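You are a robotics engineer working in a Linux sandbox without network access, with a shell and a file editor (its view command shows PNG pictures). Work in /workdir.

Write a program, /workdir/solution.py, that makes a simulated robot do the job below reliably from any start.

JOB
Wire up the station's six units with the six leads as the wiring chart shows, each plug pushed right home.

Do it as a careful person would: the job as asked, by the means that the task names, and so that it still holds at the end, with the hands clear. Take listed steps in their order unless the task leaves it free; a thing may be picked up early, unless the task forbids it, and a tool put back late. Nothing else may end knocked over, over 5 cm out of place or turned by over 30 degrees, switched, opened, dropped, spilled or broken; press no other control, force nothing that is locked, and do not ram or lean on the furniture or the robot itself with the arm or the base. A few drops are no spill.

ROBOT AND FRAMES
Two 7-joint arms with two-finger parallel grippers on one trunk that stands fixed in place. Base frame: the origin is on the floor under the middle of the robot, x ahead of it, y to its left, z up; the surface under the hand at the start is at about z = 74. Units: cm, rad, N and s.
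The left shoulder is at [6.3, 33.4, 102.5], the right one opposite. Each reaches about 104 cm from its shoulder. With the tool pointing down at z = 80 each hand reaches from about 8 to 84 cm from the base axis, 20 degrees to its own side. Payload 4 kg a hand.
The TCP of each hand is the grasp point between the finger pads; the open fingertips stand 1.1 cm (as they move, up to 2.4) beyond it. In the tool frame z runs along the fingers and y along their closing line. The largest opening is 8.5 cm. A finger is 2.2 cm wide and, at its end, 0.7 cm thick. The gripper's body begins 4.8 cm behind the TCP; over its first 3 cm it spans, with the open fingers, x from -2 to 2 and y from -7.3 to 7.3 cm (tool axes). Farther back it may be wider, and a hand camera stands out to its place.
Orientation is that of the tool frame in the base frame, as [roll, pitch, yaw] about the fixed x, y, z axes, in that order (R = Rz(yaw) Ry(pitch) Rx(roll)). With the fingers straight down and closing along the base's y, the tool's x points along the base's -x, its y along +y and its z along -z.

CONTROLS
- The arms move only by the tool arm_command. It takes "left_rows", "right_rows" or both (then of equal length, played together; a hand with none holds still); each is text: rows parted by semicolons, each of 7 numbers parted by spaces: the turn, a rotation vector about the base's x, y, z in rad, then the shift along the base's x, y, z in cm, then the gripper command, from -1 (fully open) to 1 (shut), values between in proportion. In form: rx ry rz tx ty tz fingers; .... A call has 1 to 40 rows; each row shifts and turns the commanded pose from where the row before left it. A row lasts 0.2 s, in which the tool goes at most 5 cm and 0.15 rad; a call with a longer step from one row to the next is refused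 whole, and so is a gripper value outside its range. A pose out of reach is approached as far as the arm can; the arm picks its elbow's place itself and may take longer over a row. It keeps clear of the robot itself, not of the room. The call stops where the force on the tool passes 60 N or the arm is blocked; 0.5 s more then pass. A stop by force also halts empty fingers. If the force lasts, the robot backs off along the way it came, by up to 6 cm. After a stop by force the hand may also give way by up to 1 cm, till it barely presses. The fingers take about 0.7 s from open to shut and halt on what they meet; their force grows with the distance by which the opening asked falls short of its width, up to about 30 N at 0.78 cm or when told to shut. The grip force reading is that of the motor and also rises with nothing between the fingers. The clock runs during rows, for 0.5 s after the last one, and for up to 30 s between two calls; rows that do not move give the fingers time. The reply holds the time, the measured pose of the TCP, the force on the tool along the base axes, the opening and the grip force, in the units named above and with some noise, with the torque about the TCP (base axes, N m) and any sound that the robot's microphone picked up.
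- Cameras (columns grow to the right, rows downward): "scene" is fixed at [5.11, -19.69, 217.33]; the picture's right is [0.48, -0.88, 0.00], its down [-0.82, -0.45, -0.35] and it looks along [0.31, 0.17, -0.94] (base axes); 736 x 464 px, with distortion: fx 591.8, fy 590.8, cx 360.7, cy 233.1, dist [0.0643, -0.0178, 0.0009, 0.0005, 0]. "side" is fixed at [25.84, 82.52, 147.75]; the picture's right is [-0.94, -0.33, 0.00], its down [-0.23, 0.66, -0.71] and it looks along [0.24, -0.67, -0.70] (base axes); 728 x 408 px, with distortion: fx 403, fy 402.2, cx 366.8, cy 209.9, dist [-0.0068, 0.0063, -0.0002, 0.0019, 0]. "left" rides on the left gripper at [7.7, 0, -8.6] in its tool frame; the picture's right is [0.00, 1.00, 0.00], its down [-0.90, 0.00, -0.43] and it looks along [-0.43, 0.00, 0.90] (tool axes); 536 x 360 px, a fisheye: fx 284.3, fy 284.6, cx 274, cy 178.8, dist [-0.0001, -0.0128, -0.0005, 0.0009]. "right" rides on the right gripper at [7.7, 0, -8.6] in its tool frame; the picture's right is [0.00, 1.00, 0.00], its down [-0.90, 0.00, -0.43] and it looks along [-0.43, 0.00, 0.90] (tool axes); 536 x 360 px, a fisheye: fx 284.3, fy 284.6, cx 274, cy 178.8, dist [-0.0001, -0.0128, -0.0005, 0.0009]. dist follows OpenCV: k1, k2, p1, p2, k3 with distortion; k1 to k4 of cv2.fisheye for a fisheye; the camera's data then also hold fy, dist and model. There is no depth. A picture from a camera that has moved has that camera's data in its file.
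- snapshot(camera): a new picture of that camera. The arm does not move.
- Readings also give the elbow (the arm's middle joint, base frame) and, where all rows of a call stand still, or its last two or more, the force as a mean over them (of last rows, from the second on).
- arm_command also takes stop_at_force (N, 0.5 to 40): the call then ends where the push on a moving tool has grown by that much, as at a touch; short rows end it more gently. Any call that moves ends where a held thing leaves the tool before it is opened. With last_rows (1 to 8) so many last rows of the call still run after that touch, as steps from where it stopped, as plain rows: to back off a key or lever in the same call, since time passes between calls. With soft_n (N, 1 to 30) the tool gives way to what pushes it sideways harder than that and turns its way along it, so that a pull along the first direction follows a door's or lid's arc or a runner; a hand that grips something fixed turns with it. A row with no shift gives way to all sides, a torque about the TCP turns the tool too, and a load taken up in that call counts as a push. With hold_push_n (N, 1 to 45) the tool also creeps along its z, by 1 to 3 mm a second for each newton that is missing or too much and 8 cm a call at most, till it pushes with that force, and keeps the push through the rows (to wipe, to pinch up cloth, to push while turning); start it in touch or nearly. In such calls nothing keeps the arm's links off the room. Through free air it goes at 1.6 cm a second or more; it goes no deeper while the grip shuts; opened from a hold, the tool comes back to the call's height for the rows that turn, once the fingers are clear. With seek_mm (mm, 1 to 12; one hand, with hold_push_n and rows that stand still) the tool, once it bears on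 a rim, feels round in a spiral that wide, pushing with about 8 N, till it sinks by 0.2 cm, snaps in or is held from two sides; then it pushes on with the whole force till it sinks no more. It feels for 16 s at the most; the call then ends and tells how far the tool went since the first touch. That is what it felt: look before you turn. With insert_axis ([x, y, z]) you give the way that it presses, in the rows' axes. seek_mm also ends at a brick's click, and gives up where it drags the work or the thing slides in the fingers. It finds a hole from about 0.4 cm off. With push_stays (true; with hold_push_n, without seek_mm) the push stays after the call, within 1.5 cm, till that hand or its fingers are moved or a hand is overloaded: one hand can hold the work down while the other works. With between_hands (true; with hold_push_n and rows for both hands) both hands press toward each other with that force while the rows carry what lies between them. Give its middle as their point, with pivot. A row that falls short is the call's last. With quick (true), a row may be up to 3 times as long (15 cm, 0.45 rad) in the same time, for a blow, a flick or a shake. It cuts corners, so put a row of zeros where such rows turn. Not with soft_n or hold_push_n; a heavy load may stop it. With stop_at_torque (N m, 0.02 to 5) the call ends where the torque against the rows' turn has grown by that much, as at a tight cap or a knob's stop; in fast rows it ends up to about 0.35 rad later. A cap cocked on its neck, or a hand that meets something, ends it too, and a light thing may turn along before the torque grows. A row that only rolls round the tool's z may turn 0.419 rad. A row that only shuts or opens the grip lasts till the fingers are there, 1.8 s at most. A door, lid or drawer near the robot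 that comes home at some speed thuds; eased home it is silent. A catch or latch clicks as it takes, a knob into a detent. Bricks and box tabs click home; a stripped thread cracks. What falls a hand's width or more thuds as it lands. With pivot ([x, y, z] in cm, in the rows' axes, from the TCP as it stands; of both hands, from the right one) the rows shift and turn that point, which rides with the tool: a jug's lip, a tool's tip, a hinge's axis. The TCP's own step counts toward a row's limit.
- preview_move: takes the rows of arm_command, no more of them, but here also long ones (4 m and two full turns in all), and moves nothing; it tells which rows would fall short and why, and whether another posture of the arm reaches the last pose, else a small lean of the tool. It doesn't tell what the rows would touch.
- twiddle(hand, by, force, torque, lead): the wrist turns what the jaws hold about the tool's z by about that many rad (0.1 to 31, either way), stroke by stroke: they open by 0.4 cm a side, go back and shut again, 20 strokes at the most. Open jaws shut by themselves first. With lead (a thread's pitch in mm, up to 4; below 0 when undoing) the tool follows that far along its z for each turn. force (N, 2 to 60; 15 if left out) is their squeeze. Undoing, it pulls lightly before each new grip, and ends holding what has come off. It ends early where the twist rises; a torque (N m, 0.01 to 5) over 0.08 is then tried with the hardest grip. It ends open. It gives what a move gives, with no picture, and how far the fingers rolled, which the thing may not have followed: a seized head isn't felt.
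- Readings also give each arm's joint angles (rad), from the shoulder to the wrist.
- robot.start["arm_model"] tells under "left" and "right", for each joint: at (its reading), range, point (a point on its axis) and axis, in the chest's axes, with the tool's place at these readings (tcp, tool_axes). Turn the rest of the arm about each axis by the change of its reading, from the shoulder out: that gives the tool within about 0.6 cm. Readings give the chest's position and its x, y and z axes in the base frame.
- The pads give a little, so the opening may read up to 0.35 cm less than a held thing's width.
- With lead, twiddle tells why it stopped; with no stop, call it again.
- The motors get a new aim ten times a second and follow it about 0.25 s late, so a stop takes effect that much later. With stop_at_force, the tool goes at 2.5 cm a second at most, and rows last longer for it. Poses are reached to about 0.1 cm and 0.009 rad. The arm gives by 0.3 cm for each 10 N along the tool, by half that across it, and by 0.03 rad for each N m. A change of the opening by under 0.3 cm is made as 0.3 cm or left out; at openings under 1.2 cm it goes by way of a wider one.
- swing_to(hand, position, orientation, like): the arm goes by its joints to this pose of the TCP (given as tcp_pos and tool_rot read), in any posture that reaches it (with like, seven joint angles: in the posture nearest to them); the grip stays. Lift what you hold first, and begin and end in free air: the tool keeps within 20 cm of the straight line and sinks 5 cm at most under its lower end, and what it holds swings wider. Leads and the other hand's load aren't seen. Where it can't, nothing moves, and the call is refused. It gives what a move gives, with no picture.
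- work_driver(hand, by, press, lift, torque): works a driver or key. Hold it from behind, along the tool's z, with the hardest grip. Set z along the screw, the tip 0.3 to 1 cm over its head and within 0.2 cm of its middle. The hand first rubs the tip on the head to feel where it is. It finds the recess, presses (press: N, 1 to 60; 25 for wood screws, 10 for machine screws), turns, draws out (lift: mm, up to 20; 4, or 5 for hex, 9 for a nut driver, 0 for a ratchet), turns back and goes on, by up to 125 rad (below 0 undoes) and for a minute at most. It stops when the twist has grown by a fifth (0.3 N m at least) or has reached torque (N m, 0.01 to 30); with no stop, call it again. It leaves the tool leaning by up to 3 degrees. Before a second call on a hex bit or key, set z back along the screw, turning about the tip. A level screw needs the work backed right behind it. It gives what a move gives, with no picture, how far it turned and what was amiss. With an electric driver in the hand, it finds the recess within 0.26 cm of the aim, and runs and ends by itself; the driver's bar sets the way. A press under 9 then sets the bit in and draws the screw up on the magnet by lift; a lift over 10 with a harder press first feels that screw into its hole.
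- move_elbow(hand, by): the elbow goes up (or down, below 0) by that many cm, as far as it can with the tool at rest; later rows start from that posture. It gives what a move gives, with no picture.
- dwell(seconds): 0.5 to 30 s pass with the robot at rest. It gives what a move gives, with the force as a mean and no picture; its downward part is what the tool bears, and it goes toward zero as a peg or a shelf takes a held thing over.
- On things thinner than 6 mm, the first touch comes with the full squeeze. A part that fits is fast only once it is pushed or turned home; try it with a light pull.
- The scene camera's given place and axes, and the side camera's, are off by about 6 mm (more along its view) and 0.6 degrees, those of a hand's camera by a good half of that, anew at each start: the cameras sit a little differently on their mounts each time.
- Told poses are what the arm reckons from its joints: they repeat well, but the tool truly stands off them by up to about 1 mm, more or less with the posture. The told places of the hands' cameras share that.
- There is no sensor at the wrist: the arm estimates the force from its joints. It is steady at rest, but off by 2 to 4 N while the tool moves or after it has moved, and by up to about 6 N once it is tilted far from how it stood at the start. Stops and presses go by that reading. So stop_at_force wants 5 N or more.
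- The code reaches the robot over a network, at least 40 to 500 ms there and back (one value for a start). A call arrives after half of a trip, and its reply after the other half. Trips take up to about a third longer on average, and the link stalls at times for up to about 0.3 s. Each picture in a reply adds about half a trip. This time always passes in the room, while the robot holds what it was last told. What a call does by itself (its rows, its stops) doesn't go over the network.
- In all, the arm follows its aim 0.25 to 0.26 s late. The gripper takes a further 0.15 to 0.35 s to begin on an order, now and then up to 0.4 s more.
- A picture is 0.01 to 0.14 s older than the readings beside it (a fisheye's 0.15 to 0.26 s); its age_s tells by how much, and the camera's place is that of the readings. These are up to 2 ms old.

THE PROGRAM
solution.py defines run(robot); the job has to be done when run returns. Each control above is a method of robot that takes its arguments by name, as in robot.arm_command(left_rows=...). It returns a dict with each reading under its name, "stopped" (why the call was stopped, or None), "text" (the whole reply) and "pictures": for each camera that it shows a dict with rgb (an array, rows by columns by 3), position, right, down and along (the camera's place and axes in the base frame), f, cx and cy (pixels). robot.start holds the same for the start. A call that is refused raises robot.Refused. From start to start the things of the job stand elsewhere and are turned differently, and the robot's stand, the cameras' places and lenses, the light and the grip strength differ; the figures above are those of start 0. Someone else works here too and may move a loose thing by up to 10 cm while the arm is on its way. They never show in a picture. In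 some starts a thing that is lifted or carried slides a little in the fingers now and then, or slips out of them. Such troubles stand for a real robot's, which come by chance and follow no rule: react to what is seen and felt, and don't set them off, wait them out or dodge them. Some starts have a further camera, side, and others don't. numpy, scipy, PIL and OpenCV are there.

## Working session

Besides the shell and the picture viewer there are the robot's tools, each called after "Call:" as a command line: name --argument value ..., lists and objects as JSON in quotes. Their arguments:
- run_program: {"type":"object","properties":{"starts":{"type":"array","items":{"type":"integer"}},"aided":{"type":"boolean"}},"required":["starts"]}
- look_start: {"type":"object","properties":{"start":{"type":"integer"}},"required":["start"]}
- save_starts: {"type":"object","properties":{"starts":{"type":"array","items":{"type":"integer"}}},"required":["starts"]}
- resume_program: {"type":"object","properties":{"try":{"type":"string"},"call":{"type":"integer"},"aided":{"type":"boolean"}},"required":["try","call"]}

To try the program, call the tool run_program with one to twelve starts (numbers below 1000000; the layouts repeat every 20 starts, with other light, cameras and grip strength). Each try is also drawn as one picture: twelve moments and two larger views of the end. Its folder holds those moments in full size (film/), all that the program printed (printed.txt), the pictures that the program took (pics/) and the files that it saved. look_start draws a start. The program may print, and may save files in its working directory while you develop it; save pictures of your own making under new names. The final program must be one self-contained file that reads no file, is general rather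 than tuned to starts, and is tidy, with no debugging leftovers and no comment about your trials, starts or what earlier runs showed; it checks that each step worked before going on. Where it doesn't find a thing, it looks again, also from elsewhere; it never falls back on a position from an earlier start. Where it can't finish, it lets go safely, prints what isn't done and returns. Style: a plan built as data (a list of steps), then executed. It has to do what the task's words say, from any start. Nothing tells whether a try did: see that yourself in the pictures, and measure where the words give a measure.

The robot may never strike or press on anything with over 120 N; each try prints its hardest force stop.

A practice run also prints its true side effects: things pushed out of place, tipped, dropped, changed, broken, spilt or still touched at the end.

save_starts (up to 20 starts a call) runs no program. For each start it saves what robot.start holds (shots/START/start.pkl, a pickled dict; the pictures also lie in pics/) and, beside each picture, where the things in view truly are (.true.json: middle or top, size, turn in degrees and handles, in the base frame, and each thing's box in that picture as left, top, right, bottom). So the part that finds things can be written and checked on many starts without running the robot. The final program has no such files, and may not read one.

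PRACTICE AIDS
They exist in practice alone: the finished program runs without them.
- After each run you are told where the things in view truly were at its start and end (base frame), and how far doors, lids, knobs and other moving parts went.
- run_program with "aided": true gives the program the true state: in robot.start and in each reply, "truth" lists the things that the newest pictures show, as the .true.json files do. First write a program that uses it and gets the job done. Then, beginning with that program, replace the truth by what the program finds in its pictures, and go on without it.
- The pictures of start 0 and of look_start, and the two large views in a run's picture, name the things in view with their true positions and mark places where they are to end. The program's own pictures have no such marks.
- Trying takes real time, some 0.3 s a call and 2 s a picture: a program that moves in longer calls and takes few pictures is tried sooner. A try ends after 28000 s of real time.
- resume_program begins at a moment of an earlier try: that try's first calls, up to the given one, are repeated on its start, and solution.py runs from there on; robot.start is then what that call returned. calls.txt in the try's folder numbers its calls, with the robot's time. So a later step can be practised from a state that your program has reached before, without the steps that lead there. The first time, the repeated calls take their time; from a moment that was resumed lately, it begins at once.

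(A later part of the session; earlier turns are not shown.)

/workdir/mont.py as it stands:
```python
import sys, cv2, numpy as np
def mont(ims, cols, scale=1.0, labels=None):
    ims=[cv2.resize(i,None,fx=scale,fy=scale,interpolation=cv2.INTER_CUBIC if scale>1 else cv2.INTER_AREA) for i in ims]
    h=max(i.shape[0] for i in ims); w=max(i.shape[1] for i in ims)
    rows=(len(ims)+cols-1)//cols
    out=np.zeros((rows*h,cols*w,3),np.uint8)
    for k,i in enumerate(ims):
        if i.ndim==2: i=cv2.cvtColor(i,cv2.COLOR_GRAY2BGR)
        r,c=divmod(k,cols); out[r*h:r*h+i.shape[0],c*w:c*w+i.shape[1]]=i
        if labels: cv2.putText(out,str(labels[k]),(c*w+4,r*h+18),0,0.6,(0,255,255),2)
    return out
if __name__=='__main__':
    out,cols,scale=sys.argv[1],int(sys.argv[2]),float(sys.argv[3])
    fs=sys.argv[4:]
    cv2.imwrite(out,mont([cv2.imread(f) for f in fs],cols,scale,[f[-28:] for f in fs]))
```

View /workdir/v/a.png

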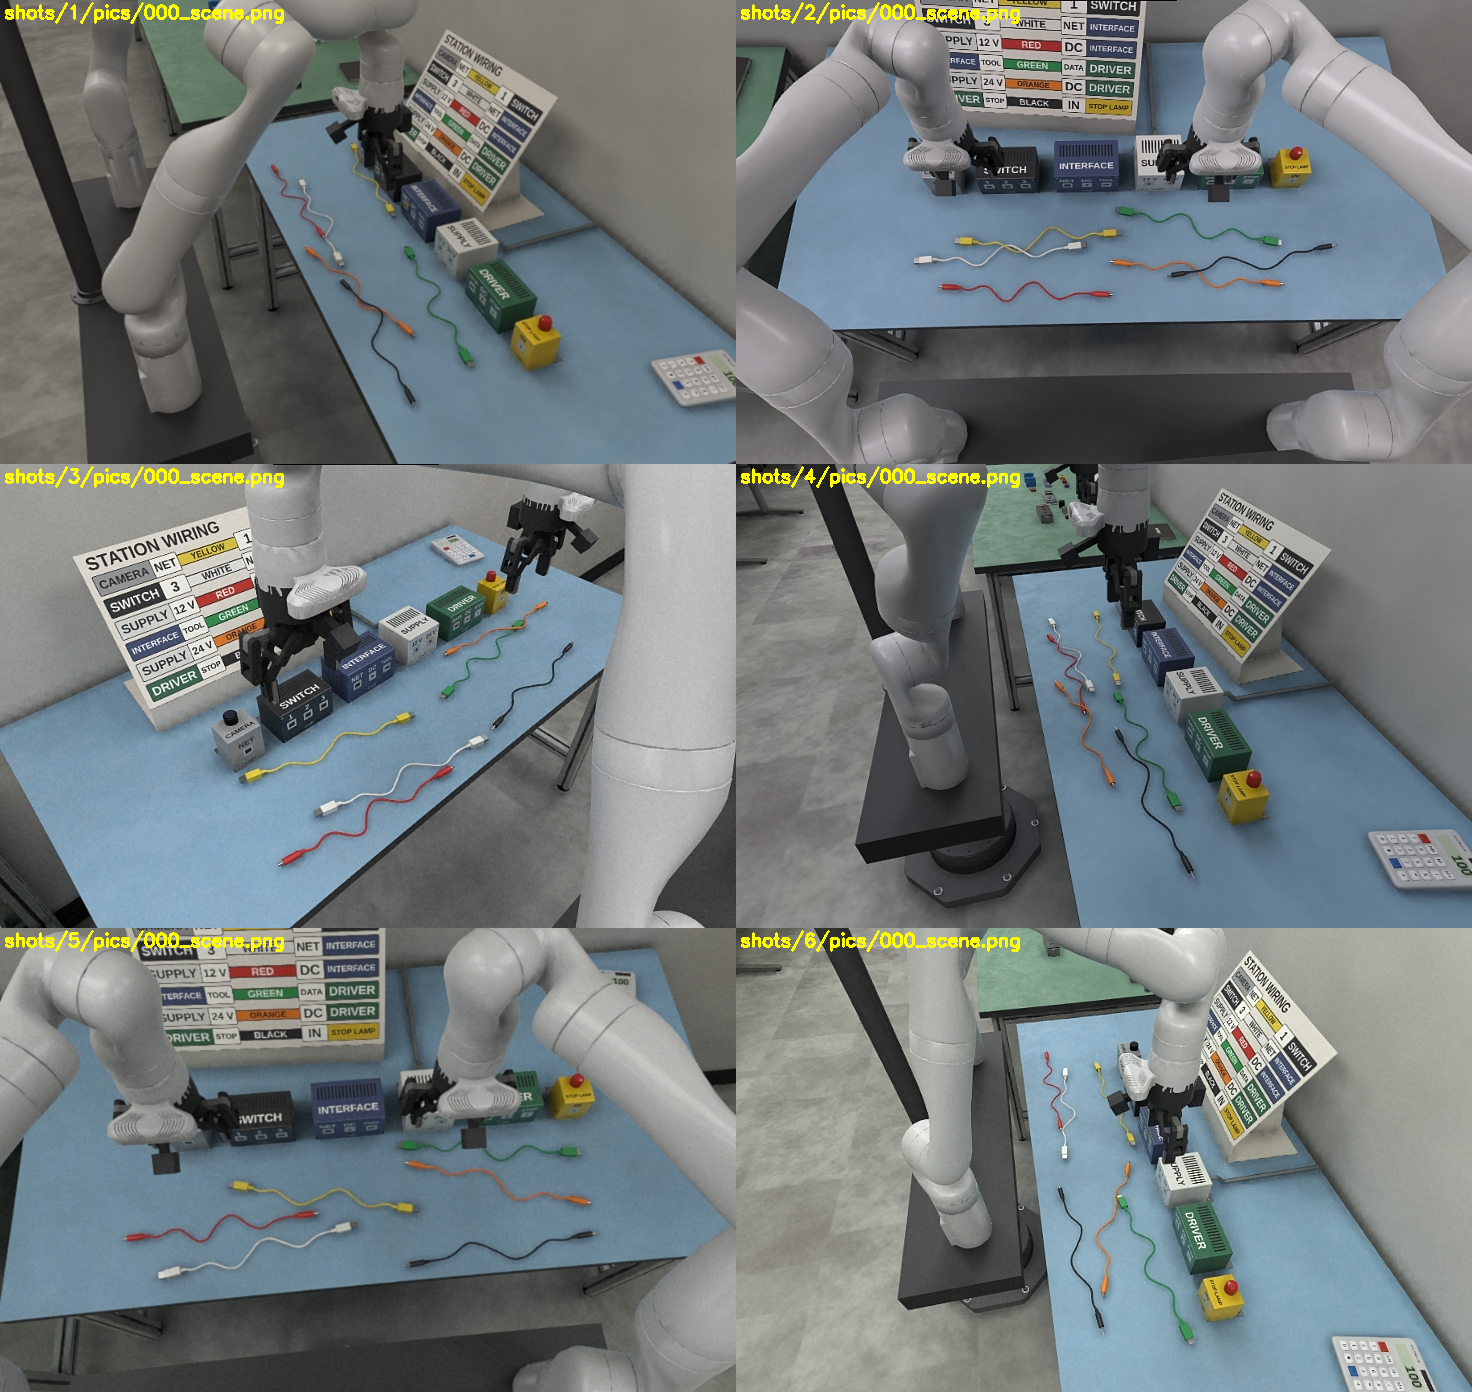

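View /workdir/v/b.png

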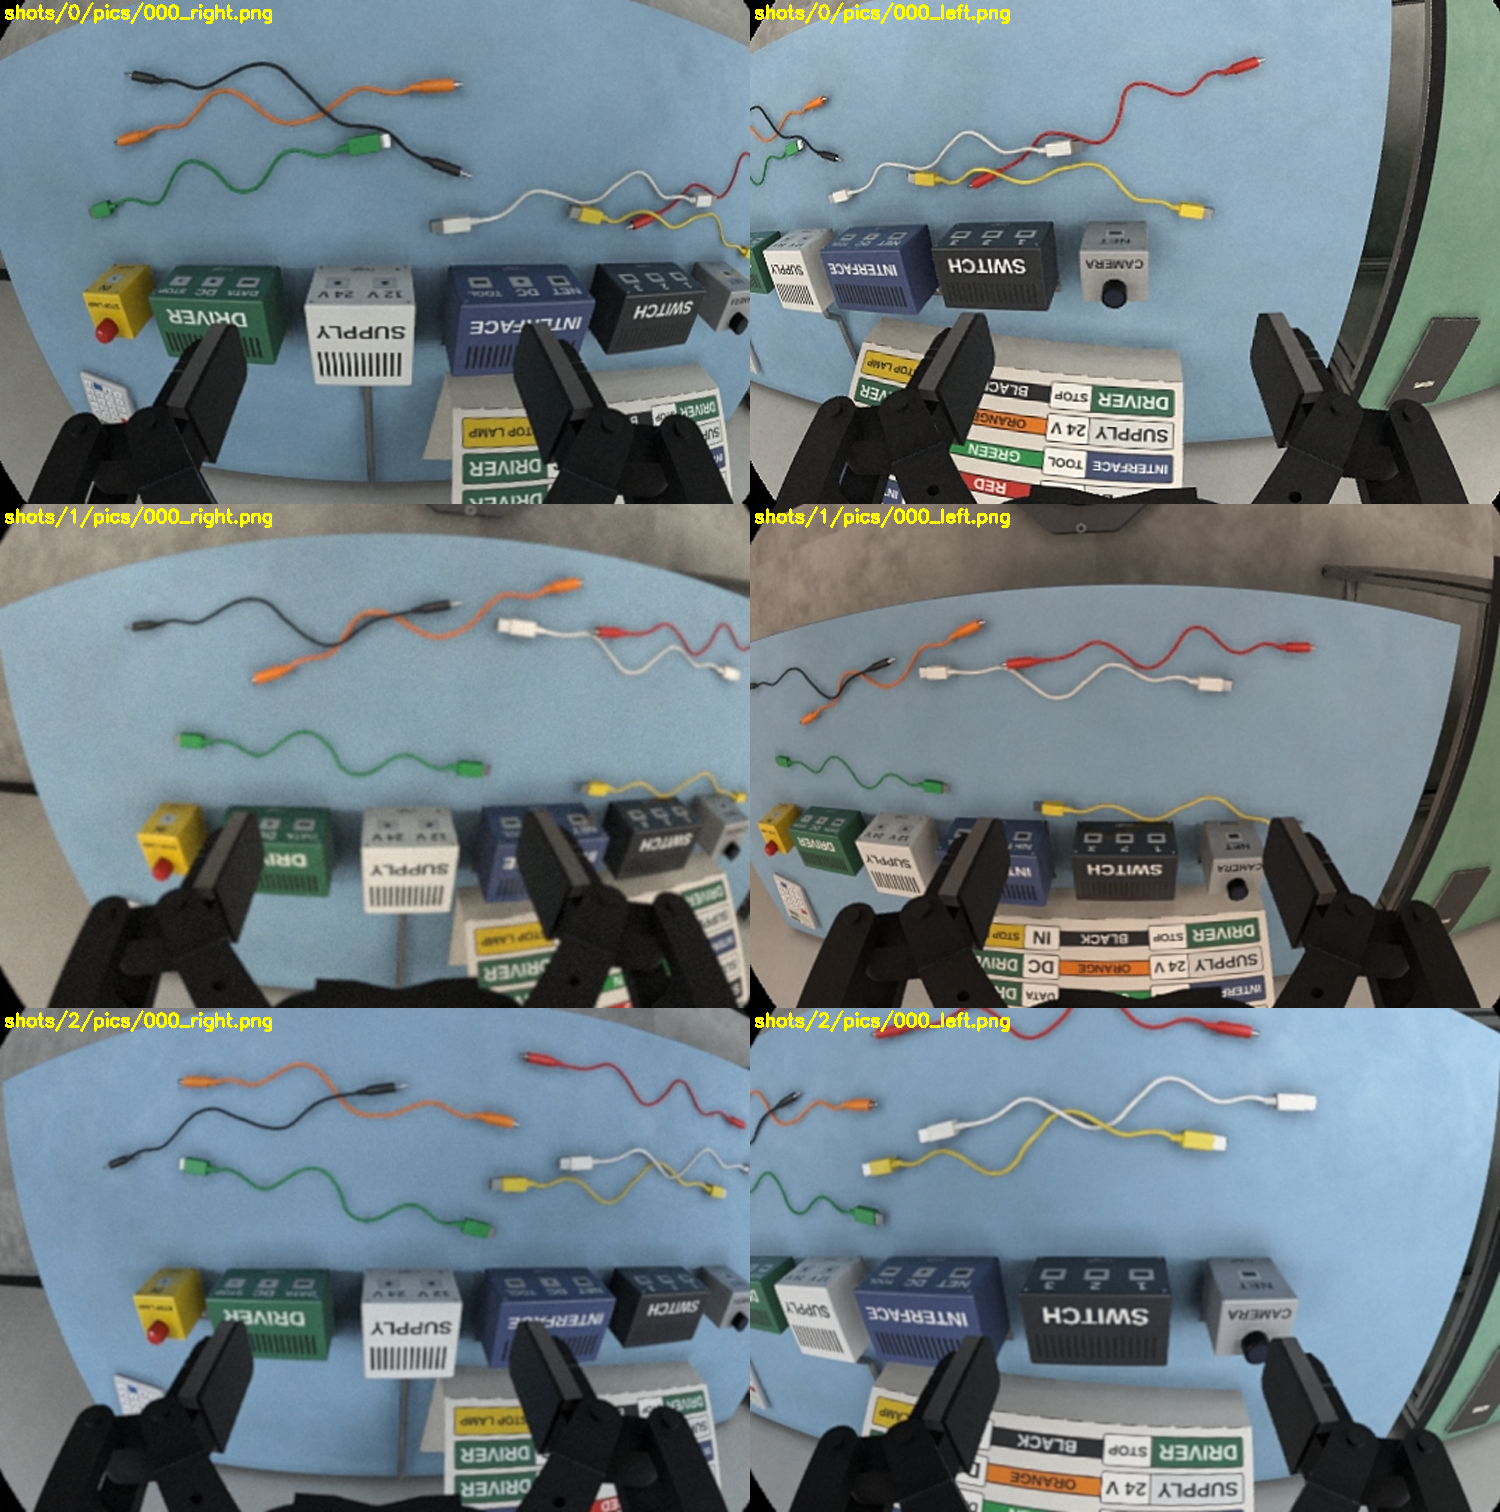

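```bash
cd /workdir; python3 mont.py v/a.png 3 0.9 shots/{7,8,9,10,11,12,13,14,15,16,17,18,19}/pics/000_scene.png
python3 - <<'E'
import json,glob,pickle
for s in range(20):
    st=pickle.load(open(f'shots/{s}/start.pkl','rb'))
    print(s, st['left_tcp_pos'], st['right_tcp_pos'], st['chest position'], st['arm_model']['left']['point'][0], st['pictures']['left']['f'], st['pictures']['left']['rgb'].shape, list(st['pictures']))
    names={}
    for f in glob.glob(f'shots/{s}/pics/*.true.json'):
        for t in json.load(open(f))['things']:
            names[(t['name'],tuple(t.get('centre',[0])))]=t
    print('   ', sorted(set(k[0] for k in names if 'plug' not in k[0] and 'lead' not in k[0])), [(k[0][:3],k[1],t['yaw']) for k,t in sorted(names.items()) if 'plug' in k[0]])
E
```

```text
0 [47.64, 37.99, 108.93] [45.06, -8.88, 103.3] [-0.02, -0.02, 102.5] [6.0, 33.0, -12.84] 284.3 (360, 536, 3) ['scene', 'right', 'left', 'side']
    [] [('gre', (44.0, -10.6, 74.5), 10.0), ('gre', (49.4, -42.1, 74.5), -170.0), ('ora', (38.4, -4.0, 74.6), 6.0), ('ora', (41.6, -35.8, 74.6), -174.0), ('red', (38.6, 50.4, 74.6), 23.0), ('red', (51.2, 21.0, 74.6), -157.0), ('whi', (47.9, 30.5, 74.8), 6.0), ('whi', (51.9, -1.7, 74.7), -173.0), ('yel', (50.6, 13.1, 74.7), 172.0), ('yel', (55.4, 45.3, 74.7), -8.0)]
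1 [43.92, 13.59, 109.09] [49.03, -23.45, 104.55] [0.01, -0.02, 102.47] [6.0, 33.0, -12.84] 284.3 (360, 536, 3) ['scene', 'right', 'left', 'side']
    [] [('gre', (58.0, -45.8, 74.5), 173.0), ('gre', (61.6, -14.1, 74.5), -7.0), ('ora', (40.9, -5.3, 74.6), 18.0), ('ora', (50.7, -35.4, 74.6), -164.0), ('red', (43.0, 32.6, 74.6), 4.0), ('red', (45.2, 0.8, 74.6), -176.0), ('whi', (45.7, -10.0, 74.7), 176.0), ('whi', (47.7, 22.4, 74.7), -4.0), ('yel', (64.5, 2.9, 74.7), 174.0), ('yel', (67.7, 35.3, 74.7), -6.0)]
2 [47.95, 25.63, 101.44] [43.83, -13.83, 106.38] [0.01, -0.0, 102.48] [6.0, 33.0, -12.84] 284.3 (360, 536, 3) ['scene', 'right', 'left', 'side']
    [] [('gre', (44.0, -34.6, 74.5), 166.0), ('gre', (51.7, -3.7, 74.5), -14.0), ('ora', (34.6, -33.6, 74.6), 171.0), ('ora', (39.6, -2.0, 74.6), -9.0), ('red', (32.8, 2.4, 74.6), 176.0), ('red', (35.0, 34.2, 74.6), -4.0), ('whi', (41.1, 39.8, 74.7), 5.0), ('whi', (43.6, 7.7, 74.7), -173.0), ('yel', (45.2, 31.5, 74.8), -5.0), ('yel', (46.4, 0.0, 74.7), -177.0)]
3 [51.01, 36.47, 109.56] [52.37, -14.53, 102.56] [0.01, -0.01, 102.5] [6.0, 33.0, -12.84] 284.3 (360, 536, 3) ['scene', 'right', 'left', 'side']
    [] [('gre', (59.8, -6.4, 74.5), 9.0), ('gre', (64.6, -37.9, 74.5), -171.0), ('ora', (65.6, -49.4, 74.6), 175.0), ('ora', (68.7, -17.6, 74.6), -5.0), ('red', (45.6, 11.1, 74.6), 171.0), ('red', (50.4, 42.7, 74.6), -9.0), ('whi', (46.2, 0.7, 74.7), 167.0), ('whi', (53.7, 32.4, 74.7), -13.0), ('yel', (60.5, 6.7, 74.7), 165.0), ('yel', (68.7, 38.1, 74.7), -15.0)]
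4 [45.13, 8.68, 108.04] [41.42, -35.28, 108.47] [-0.01, -0.01, 102.46] [6.0, 33.0, -12.84] 284.3 (360, 536, 3) ['scene', 'right', 'left', 'side']
    [] [('gre', (46.2, -18.9, 74.5), 4.0), ('gre', (48.6, -50.7, 74.5), -176.0), ('ora', (33.0, -11.4, 74.6), 19.0), ('ora', (38.1, -42.8, 74.6), -174.0), ('red', (34.1, 10.8, 74.6), -164.0), ('red', (37.1, -20.6, 74.6), -1.0), ('whi', (35.7, 18.6, 74.7), 9.0), ('whi', (40.3, -13.2, 74.7), -176.0), ('yel', (47.5, -12.1, 74.7), 176.0), ('yel', (49.6, 20.4, 74.7), -4.0)]
5 [42.39, 17.79, 109.95] [42.28, -18.02, 109.96] [0.0, 0.0, 102.46] [6.0, 33.0, -12.84] 284.3 (360, 536, 3) ['scene', 'right', 'left', 'side']
    [] [('gre', (49.4, -48.3, 74.5), 172.0), ('gre', (53.7, -16.7, 74.5), -8.0), ('ora', (39.1, -47.9, 74.6), 161.0), ('ora', (49.4, -17.7, 74.6), -19.0), ('red', (39.7, 36.9, 74.6), 2.0), ('red', (41.1, 4.9, 74.6), -177.0), ('whi', (32.3, 29.9, 74.7), 10.0), ('whi', (37.7, -2.2, 74.7), -170.0), ('yel', (40.5, -14.4, 74.7), 167.0), ('yel', (48.0, 17.3, 74.7), -13.0)]
6 [54.06, 5.64, 110.31] [45.56, -40.1, 105.16] [-0.0, -0.0, 102.49] [6.0, 33.0, -12.84] 284.3 (360, 536, 3) ['scene', 'right', 'left', 'side']
    [] [('gre', (41.8, -32.4, 74.5), 10.0), ('gre', (47.2, -63.9, 74.5), -170.0), ('ora', (33.4, -52.1, 74.6), 158.0), ('ora', (45.4, -22.5, 74.6), -22.0), ('red', (30.3, 28.8, 74.6), 0.0), ('red', (30.4, -3.2, 74.6), -180.0), ('whi', (30.3, -13.8, 74.7), 172.0), ('whi', (35.0, 18.4, 74.7), -8.0), ('yel', (45.5, 19.8, 74.7), 5.0), ('yel', (48.6, -12.6, 74.7), -175.0)]
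7 [39.99, 22.74, 110.9] [43.36, -15.37, 107.6] [-0.01, 0.01, 102.46] [6.0, 33.0, -12.84] 284.3 (360, 536, 3) ['scene', 'right', 'left', 'side']
    [] [('gre', (39.2, -34.4, 74.5), 165.0), ('gre', (47.2, -3.5, 74.5), -14.0), ('ora', (39.9, -46.7, 74.6), 166.0), ('ora', (47.7, -15.7, 74.6), -14.0), ('red', (28.8, 26.0, 74.6), 17.0), ('red', (39.5, -4.1, 74.6), -163.0), ('whi', (24.9, 8.5, 74.7), 146.0), ('whi', (36.5, 36.8, 74.7), 10.0), ('yel', (46.6, 16.1, 74.7), 160.0), ('yel', (57.5, 46.7, 74.7), -20.0)]
8 [44.43, 31.33, 107.21] [43.99, -13.48, 105.91] [-0.0, -0.0, 102.48] [6.0, 33.0, -12.84] 284.3 (360, 536, 3) ['scene', 'right', 'left', 'side']
    [] [('gre', (54.9, -28.3, 74.5), 178.0), ('gre', (55.9, 3.6, 74.5), -2.0), ('ora', (44.1, -8.5, 74.6), 2.0), ('ora', (45.4, -40.5, 74.6), -178.0), ('red', (36.2, 14.9, 74.6), 163.0), ('red', (45.7, 45.4, 74.6), -17.0), ('whi', (41.4, 35.2, 74.7), 2.0), ('whi', (42.3, 2.8, 74.7), -178.0), ('yel', (50.5, 42.7, 74.7), 12.0), ('yel', (57.4, 10.9, 74.7), -168.0)]
9 [45.42, 7.06, 109.66] [40.11, -22.48, 110.86] [-0.0, -0.01, 102.48] [6.0, 33.0, -12.84] 284.3 (360, 536, 3) ['scene', 'right', 'left', 'side']
    [] [('gre', (57.0, -25.6, 74.5), 9.0), ('gre', (62.1, -57.1, 74.5), -171.0), ('ora', (49.1, -21.4, 74.6), 7.0), ('ora', (52.8, -53.1, 74.6), -173.0), ('red', (45.2, 13.3, 74.6), 1.0), ('red', (45.7, -18.7, 74.6), -179.0), ('whi', (45.9, 25.8, 74.7), 11.0), ('whi', (52.3, -6.0, 74.7), -169.0), ('yel', (58.2, -8.6, 74.7), 176.0), ('yel', (60.4, 23.9, 74.7), -4.0)]
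10 [43.3, 15.46, 108.39] [46.9, -27.46, 108.06] [-0.01, -0.02, 102.49] [6.0, 33.0, -12.84] 284.3 (360, 536, 3) ['scene', 'right', 'left', 'side']
    [] [('gre', (57.3, -24.5, 74.5), 1.0), ('gre', (57.7, -56.4, 74.5), -179.0), ('ora', (40.2, -51.8, 74.6), 178.0), ('ora', (41.1, -19.8, 74.6), -2.0), ('red', (35.3, -7.0, 74.6), 177.0), ('red', (37.2, 24.9, 74.6), -3.0), ('whi', (52.4, -5.3, 74.7), 169.0), ('whi', (58.8, 26.6, 74.7), -11.0), ('yel', (57.1, 3.0, 74.7), 171.0), ('yel', (62.4, 35.0, 74.7), -9.0)]
11 [51.12, 18.42, 103.33] [51.59, -36.11, 104.49] [-0.01, 0.01, 102.49] [6.0, 33.0, -12.84] 284.3 (360, 536, 3) ['scene', 'right', 'left', 'side']
    [] [('gre', (64.4, -47.0, 74.5), 179.0), ('gre', (65.0, -15.1, 74.5), -1.0), ('ora', (47.3, -56.0, 74.6), 162.0), ('ora', (57.5, -25.7, 74.6), -19.0), ('red', (45.5, -5.8, 74.6), 173.0), ('red', (49.3, 26.0, 74.6), -7.0), ('whi', (56.7, -18.0, 74.7), 162.0), ('whi', (66.7, 12.9, 74.7), -18.0), ('yel', (62.9, -7.0, 74.7), 179.0), ('yel', (63.5, 25.5, 74.7), -1.0)]
12 [44.94, 9.75, 103.55] [46.94, -27.37, 108.36] [-0.0, 0.0, 102.48] [6.0, 33.0, -12.84] 284.3 (360, 536, 3) ['scene', 'right', 'left', 'side']
    [] [('gre', (59.6, -49.3, 74.5), 173.0), ('gre', (63.5, -17.7, 74.5), -7.0), ('ora', (62.3, -26.9, 74.6), 3.0), ('ora', (64.0, -58.8, 74.6), -177.0), ('red', (46.2, -10.1, 74.6), 180.0), ('red', (46.3, 21.9, 74.6), 0.0), ('whi', (54.2, -20.5, 74.7), 170.0), ('whi', (59.5, 11.3, 74.7), -12.0), ('yel', (59.5, -13.4, 74.7), 171.0), ('yel', (63.3, 18.8, 74.7), -7.0)]
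13 [45.06, 30.33, 107.08] [45.22, -7.82, 107.49] [0.01, 0.0, 102.48] [6.0, 33.0, -12.84] 284.3 (360, 536, 3) ['scene', 'right', 'left', 'side']
    [] [('gre', (60.2, -34.0, 74.5), 170.0), ('gre', (65.7, -2.5, 74.5), -10.0), ('ora', (58.2, -9.2, 74.6), 7.0), ('ora', (62.0, -40.9, 74.6), -174.0), ('red', (47.0, 16.4, 74.6), 172.0), ('red', (51.5, 48.1, 74.6), -8.0), ('whi', (55.9, 33.1, 74.7), 6.0), ('whi', (59.6, 0.8, 74.7), -174.0), ('yel', (62.3, 16.1, 74.7), 165.0), ('yel', (70.9, 47.4, 74.7), -15.0)]
14 [45.36, 29.91, 106.41] [53.68, -8.25, 101.08] [-0.0, 0.0, 102.48] [6.0, 33.0, -12.84] 284.3 (360, 536, 3) ['scene', 'right', 'left', 'side']
    [] [('gre', (49.5, -5.1, 74.5), 4.0), ('gre', (51.9, -36.9, 74.5), -176.0), ('ora', (37.0, -33.8, 74.6), 168.0), ('ora', (43.5, -2.5, 74.6), -12.0), ('red', (31.6, 8.9, 74.6), 178.0), ('red', (32.6, 40.9, 74.6), -2.0), ('whi', (37.3, 38.7, 74.7), 3.0), ('whi', (39.3, 6.3, 74.7), -177.0), ('yel', (44.3, 9.6, 74.7), 177.0), ('yel', (46.1, 42.0, 74.7), -3.0)]
15 [46.67, 27.76, 103.07] [44.83, -10.39, 108.83] [0.0, 0.01, 102.47] [6.0, 33.0, -12.84] 284.3 (360, 536, 3) ['scene', 'right', 'left', 'side']
    [] [('gre', (53.7, -5.1, 74.5), 0.0), ('gre', (53.9, -37.0, 74.5), -180.0), ('ora', (49.1, -11.2, 74.6), 0.0), ('ora', (49.3, -43.2, 74.6), -180.0), ('red', (43.4, 10.8, 74.6), 177.0), ('red', (45.1, 42.7, 74.6), -3.0), ('whi', (52.6, 2.4, 74.7), 179.0), ('whi', (52.9, 34.9, 74.7), -1.0), ('yel', (63.2, -0.1, 74.7), 175.0), ('yel', (66.0, 32.3, 74.7), -4.0)]
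16 [41.09, 20.63, 110.79] [42.67, -17.02, 110.07] [0.01, 0.0, 102.49] [6.0, 33.0, -12.84] 284.3 (360, 536, 3) ['scene', 'right', 'left', 'side']
    [] [('gre', (53.5, -15.0, 74.5), 7.0), ('gre', (57.6, -46.6, 74.5), -173.0), ('ora', (47.8, -10.9, 74.6), 11.0), ('ora', (53.7, -42.3, 74.6), -169.0), ('red', (37.4, 4.9, 74.6), 176.0), ('red', (39.8, 36.7, 74.6), -4.0), ('whi', (41.8, 25.0, 74.7), 18.0), ('whi', (52.0, -5.8, 74.7), -162.0), ('yel', (48.2, 34.7, 74.7), 10.0), ('yel', (53.8, 2.7, 74.7), -170.0)]
17 [47.16, 27.05, 109.3] [44.6, -11.18, 111.31] [-0.02, 0.01, 102.47] [6.0, 33.0, -12.84] 284.3 (360, 536, 3) ['scene', 'right', 'left', 'side']
    [] [('gre', (57.2, -12.6, 74.5), 1.0), ('gre', (57.6, -44.5, 74.5), -179.0), ('ora', (35.7, -0.2, 74.6), 11.0), ('ora', (41.5, -31.5, 74.6), -171.0), ('red', (38.6, 9.5, 74.6), 176.0), ('red', (40.6, 41.4, 74.6), -4.0), ('whi', (54.6, 47.2, 74.7), 10.0), ('whi', (60.0, 15.2, 74.7), -171.0), ('yel', (49.6, 7.6, 74.7), 164.0), ('yel', (58.9, 38.8, 74.8), -16.0)]
18 [46.85, 27.61, 101.17] [44.57, -11.28, 108.49] [0.02, 0.0, 102.47] [6.0, 33.0, -12.84] 284.3 (360, 536, 3) ['scene', 'right', 'left', 'side']
    [] [('gre', (55.8, -26.2, 74.5), 168.0), ('gre', (62.5, 5.0, 74.5), -12.0), ('ora', (53.5, -43.6, 74.6), 163.0), ('ora', (62.7, -13.0, 74.6), -17.0), ('red', (40.5, -3.3, 74.6), 178.0), ('red', (41.8, 28.6, 74.6), -2.0), ('whi', (59.6, 49.0, 74.7), 5.0), ('whi', (62.2, 16.6, 74.7), -175.0), ('yel', (55.1, -1.1, 74.7), 173.0), ('yel', (59.0, 31.2, 74.7), -7.0)]
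19 [41.8, 19.04, 111.04] [44.37, -12.36, 110.02] [-0.0, 0.0, 102.48] [6.0, 33.0, -12.84] 284.3 (360, 536, 3) ['scene', 'right', 'left', 'side']
    [] [('gre', (61.3, -36.7, 74.5), 167.0), ('gre', (68.4, -5.6, 74.5), -13.0), ('ora', (49.3, -13.3, 74.6), 9.0), ('ora', (54.3, -44.8, 74.6), -170.0), ('red', (44.7, 4.1, 74.6), 174.0), ('red', (48.0, 35.9, 74.6), -6.0), ('whi', (53.6, 24.8, 74.7), 1.0), ('whi', (54.1, -7.7, 74.7), -179.0), ('yel', (62.0, 9.6, 74.7), 159.0), ('yel', (73.6, 40.0, 74.7), -21.0)]
```

View /workdir/v/a.png

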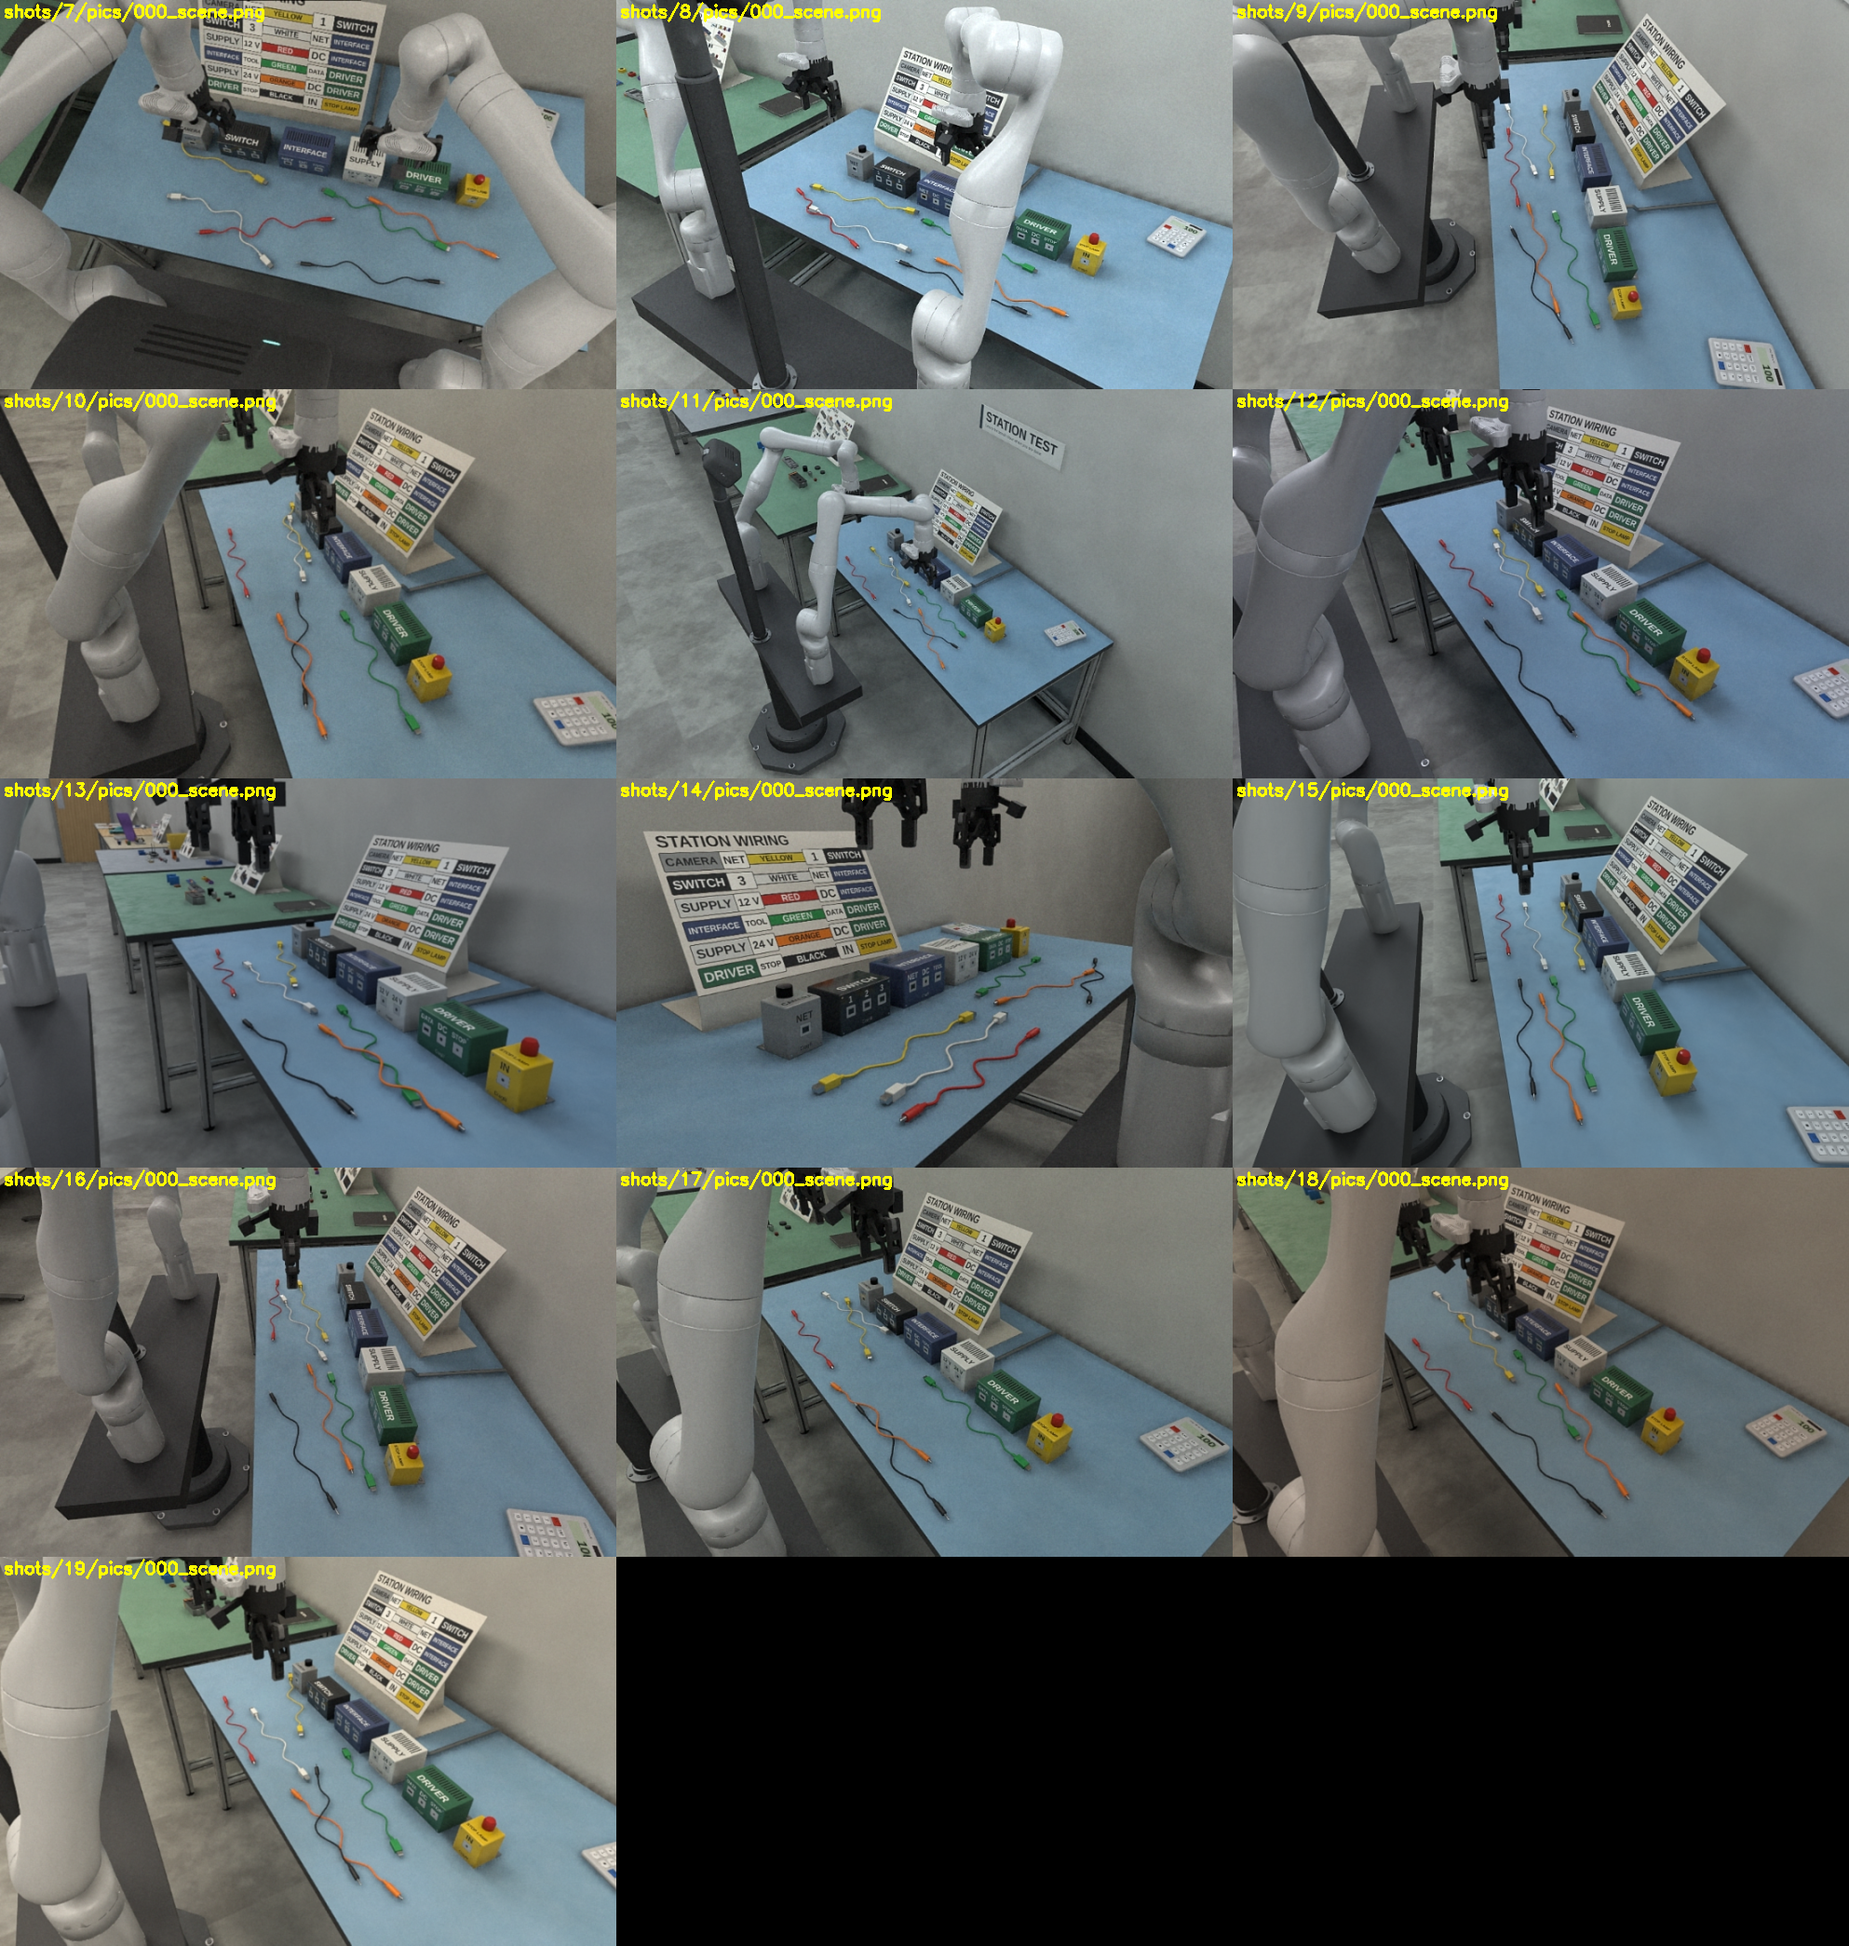

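```bash
cd /workdir; cat > base.py <<'E'
import math, pickle, time
import numpy as np, cv2
from scipy.spatial.transform import Rotation as Rot

class Cam:
    def __init__(s, p):
        s.rgb = p.get('rgb'); s.pos = np.array(p['position'], float)
        R = np.array([p['right'], p['down'], p['along']], float)
        u,_,v = np.linalg.svd(R); s.R = u@v
        s.f = np.array([p['f'], p.get('fy', p['f'])]); s.c = np.array([p['cx'], p['cy']])
        s.k = np.array(p.get('dist', [0]*5), float); s.fish = p.get('model') == 'fisheye'
    def project(s, P):
        q = (np.asarray(P, float) - s.pos) @ s.R.T
        k = s.k
        if s.fish:
            r = np.hypot(q[..., 0], q[..., 1]) + 1e-12
            t = np.arctan2(r, q[..., 2]); t2 = t*t
            d = t*(1 + t2*(k[0] + t2*(k[1] + t2*(k[2] + t2*k[3]))))
            return q[..., :2]*(d/r)[..., None]*s.f + s.c
        x, y = q[..., 0]/q[..., 2], q[..., 1]/q[..., 2]; r2 = x*x + y*y
        g = 1 + r2*(k[0] + r2*(k[1] + r2*k[4]))
        return np.stack([x*g + 2*k[2]*x*y + k[3]*(r2 + 2*x*x), y*g + k[2]*(r2 + 2*y*y) + 2*k[3]*x*y], -1)*s.f + s.c
    def ray(s, uv):
        m = (np.asarray(uv, float) - s.c)/s.f; k = s.k
        d = np.hypot(m[..., 0], m[..., 1]) + 1e-12; t = d.copy()
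        for _ in range(8):
            t2 = t*t; t = d/(1 + t2*(k[0] + t2*(k[1] + t2*(k[2] + t2*k[3]))))
        q = np.concatenate([m*(np.sin(t)/d)[..., None], np.cos(t)[..., None]], -1)
        return q @ s.R
    def on_z(s, uv, z):
        r = s.ray(uv); return s.pos + r*((z - s.pos[2])/r[..., 2])[..., None]
    def warp(s, o, eu, ev, w, h, res, img=None):
        u, v = np.meshgrid(np.arange(w)*res, np.arange(h)*res)
        P = np.asarray(o, float) + u[..., None]*np.asarray(eu, float) + v[..., None]*np.asarray(ev, float)
        m = s.project(P).astype(np.float32)
        return cv2.remap(s.rgb if img is None else img, m[..., 0], m[..., 1], cv2.INTER_CUBIC)

DOWN = np.array([[-1., 0, 0], [0, 1, 0], [0, 0, -1]])
def tool_rot(yaw=0., tilt=0., roll=0.):
    return (Rot.from_euler('z', yaw)*Rot.from_euler('y', -tilt)*Rot.from_euler('x', roll)).as_matrix() @ DOWN

class Rig:
    def __init__(s, robot):
        s.robot = robot; s.last = robot.start; s.grip = {'left': -1., 'right': -1.}; s.n = 0
    def pose(s, h):
        return np.array(s.last[h+'_tcp_pos'], float), Rot.from_euler('xyz', s.last[h+'_tool_rot']).as_matrix()
    def rows(s, h, way, step=4., turn=.13):
        p, R = s.pose(h); out = []
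        for q, Q in way:
            d = np.asarray(q, float) - p; w = Rot.from_matrix(Q @ R.T).as_rotvec()
            n = max(1, int(math.ceil(max(np.linalg.norm(d)/step, np.linalg.norm(w)/turn))))
            out += [list(w/n) + list(d/n) + [s.grip[h]]]*n
            p, R = np.asarray(q, float), Q
        return out
    def send(s, rows, **kw):
        n = max(len(r) for r in rows.values())
        rows = {h: r + [[0]*6 + [r[-1][6]]]*(n - len(r)) for h, r in rows.items()}
        for i in range(0, n, 40):
            t0 = time.time()
            s.last = s.robot.arm_command(**{h+'_rows': '; '.join(' '.join('%.4f' % x for x in row) for row in r[i:i+40]) for h, r in rows.items()}, **kw)
            if s.last['stopped']: print('STOPPED', s.last['stopped']); break
        return s.last
    def go(s, h, *way, step=4., turn=.13, **kw):
        return s.send({h: s.rows(h, way, step, turn)}, **kw)
    def snap(s, h, tag=''):
        r = s.robot.snapshot(camera=h); p = dict(r['pictures'][h])
        if h in ('left', 'right'): p['tcp'], p['tool'] = s.pose(h)
        p['truth'] = r.get('truth')
        pickle.dump(p, open('p%03d_%s_%s.pkl' % (s.n, h, tag), 'wb')); s.n += 1
        return Cam(p)
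E
cat > t1.py <<'E'
from base import *
from mont import mont
ims=[]
for s in [0,19]:
    st=pickle.load(open(f'shots/{s}/start.pkl','rb'))
    for h in ['left','right']:
        c=Cam(st['pictures'][h])
        im=c.warp([90,60,74],[0,-1,0],[-1,0,0],1300,650,0.1)[...,::-1].copy()
        for x in range(30,90,10): cv2.putText(im,str(x),(0,(90-x)*10),0,.6,(0,255,255),2); cv2.line(im,(0,(90-x)*10),(1300,(90-x)*10),(0,200,200),1)
        for y in range(-60,60,10): cv2.putText(im,str(y),((60-y)*10,640),0,.6,(0,255,255),2); cv2.line(im,((60-y)*10,0),((60-y)*10,650),(0,200,200),1)
        ims.append(im)
cv2.imwrite('v/a.png',mont(ims,2,0.72))
E
python3 t1.py
```

```text
(no output)
```

View /workdir/v/a.png

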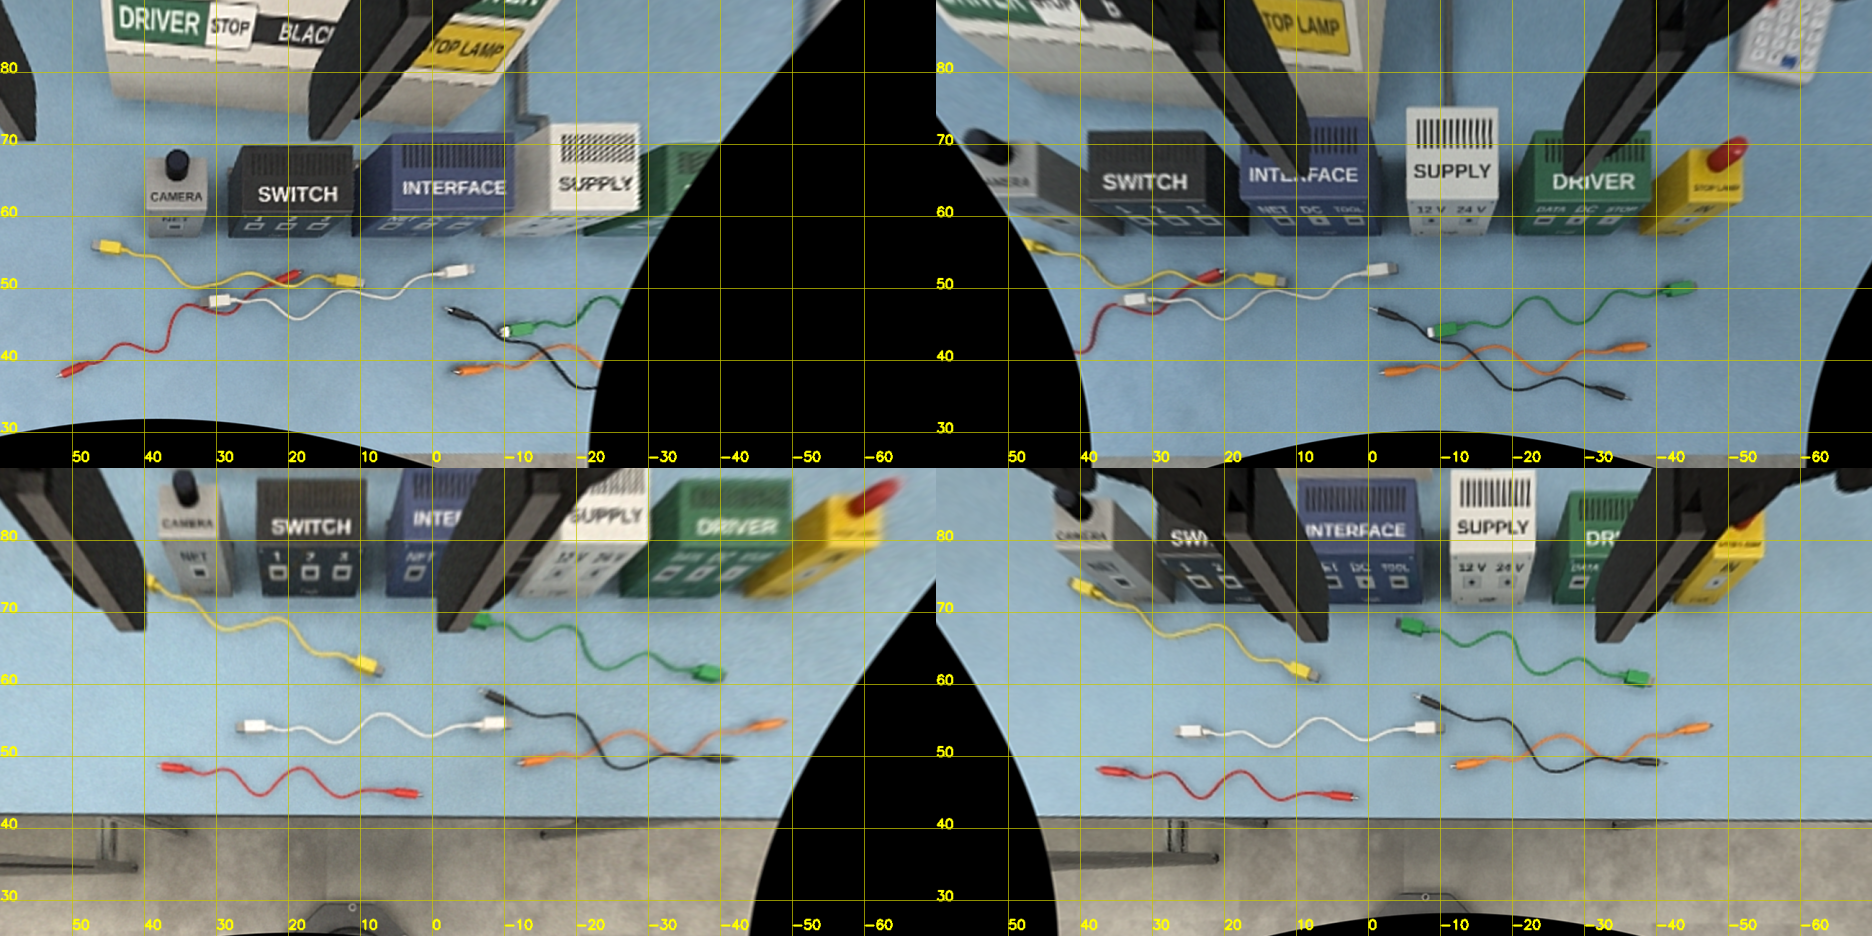

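```bash
cd /workdir; cat > e1.py <<'E'

def run(robot):
    g = Rig(robot); t0=time.time()
    print(robot.start.get('truth'))
    R = tool_rot(0, .6)
    for yl, yr in [(36, -10), (22, -26), (5, -39.5)]:
        g.send({'left': g.rows('left', [([51, yl, 85], R)]), 'right': g.rows('right', [([51, yr, 85], R)])})
        print(g.last['text'], list(g.last['pictures']), time.time()-t0)
        g.send({'left': [[0]*6+[-1]]*2})
        g.snap('left', 'unit'); g.snap('right', 'unit')
    R = tool_rot(0, 1.0)
    g.send({'left': g.rows('left', [([49, 13, 85], R)]), 'right': g.rows('right', [([49, -20, 85], R)])})
    g.send({'left': [[0]*6+[-1]]*2})
    g.snap('left', 'low'); g.snap('right', 'low')
    R = tool_rot(0, 0)
    for pl, pr in [((51, 17), (44, -8)), ((48, 30), (49.4, -42)), ((51, 44), (39, -34))]:
        g.send({'left': g.rows('left', [([pl[0]+1, pl[1], 84], R)]), 'right': g.rows('right', [([pr[0]+1, pr[1]-(10 if pr[1]>-10 else 0), 84], R)])})
        g.send({'left': [[0]*6+[-1]]*2})
        g.snap('left', 'plug'); g.snap('right', 'plug')
    g.go('left', ([48, 44, 95], R))
    g.go('right', ([43, -9, 85], R), ([44, -9, 79], R)); g.send({'left': [[0]*6+[-1]]*2}); g.snap('right', 'near')
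    g.go('left', ([48, 18, 85], R), ([50, 18, 79], R)); g.send({'left': [[0]*6+[-1]]*2}); g.snap('left', 'near')
    g.send({'left': [[0]*6+[1]]*2}); g.snap('left', 'shut')
    print(g.last['text'], time.time()-t0)
E
cat base.py e1.py > solution.py
```

```text
(no output)
```

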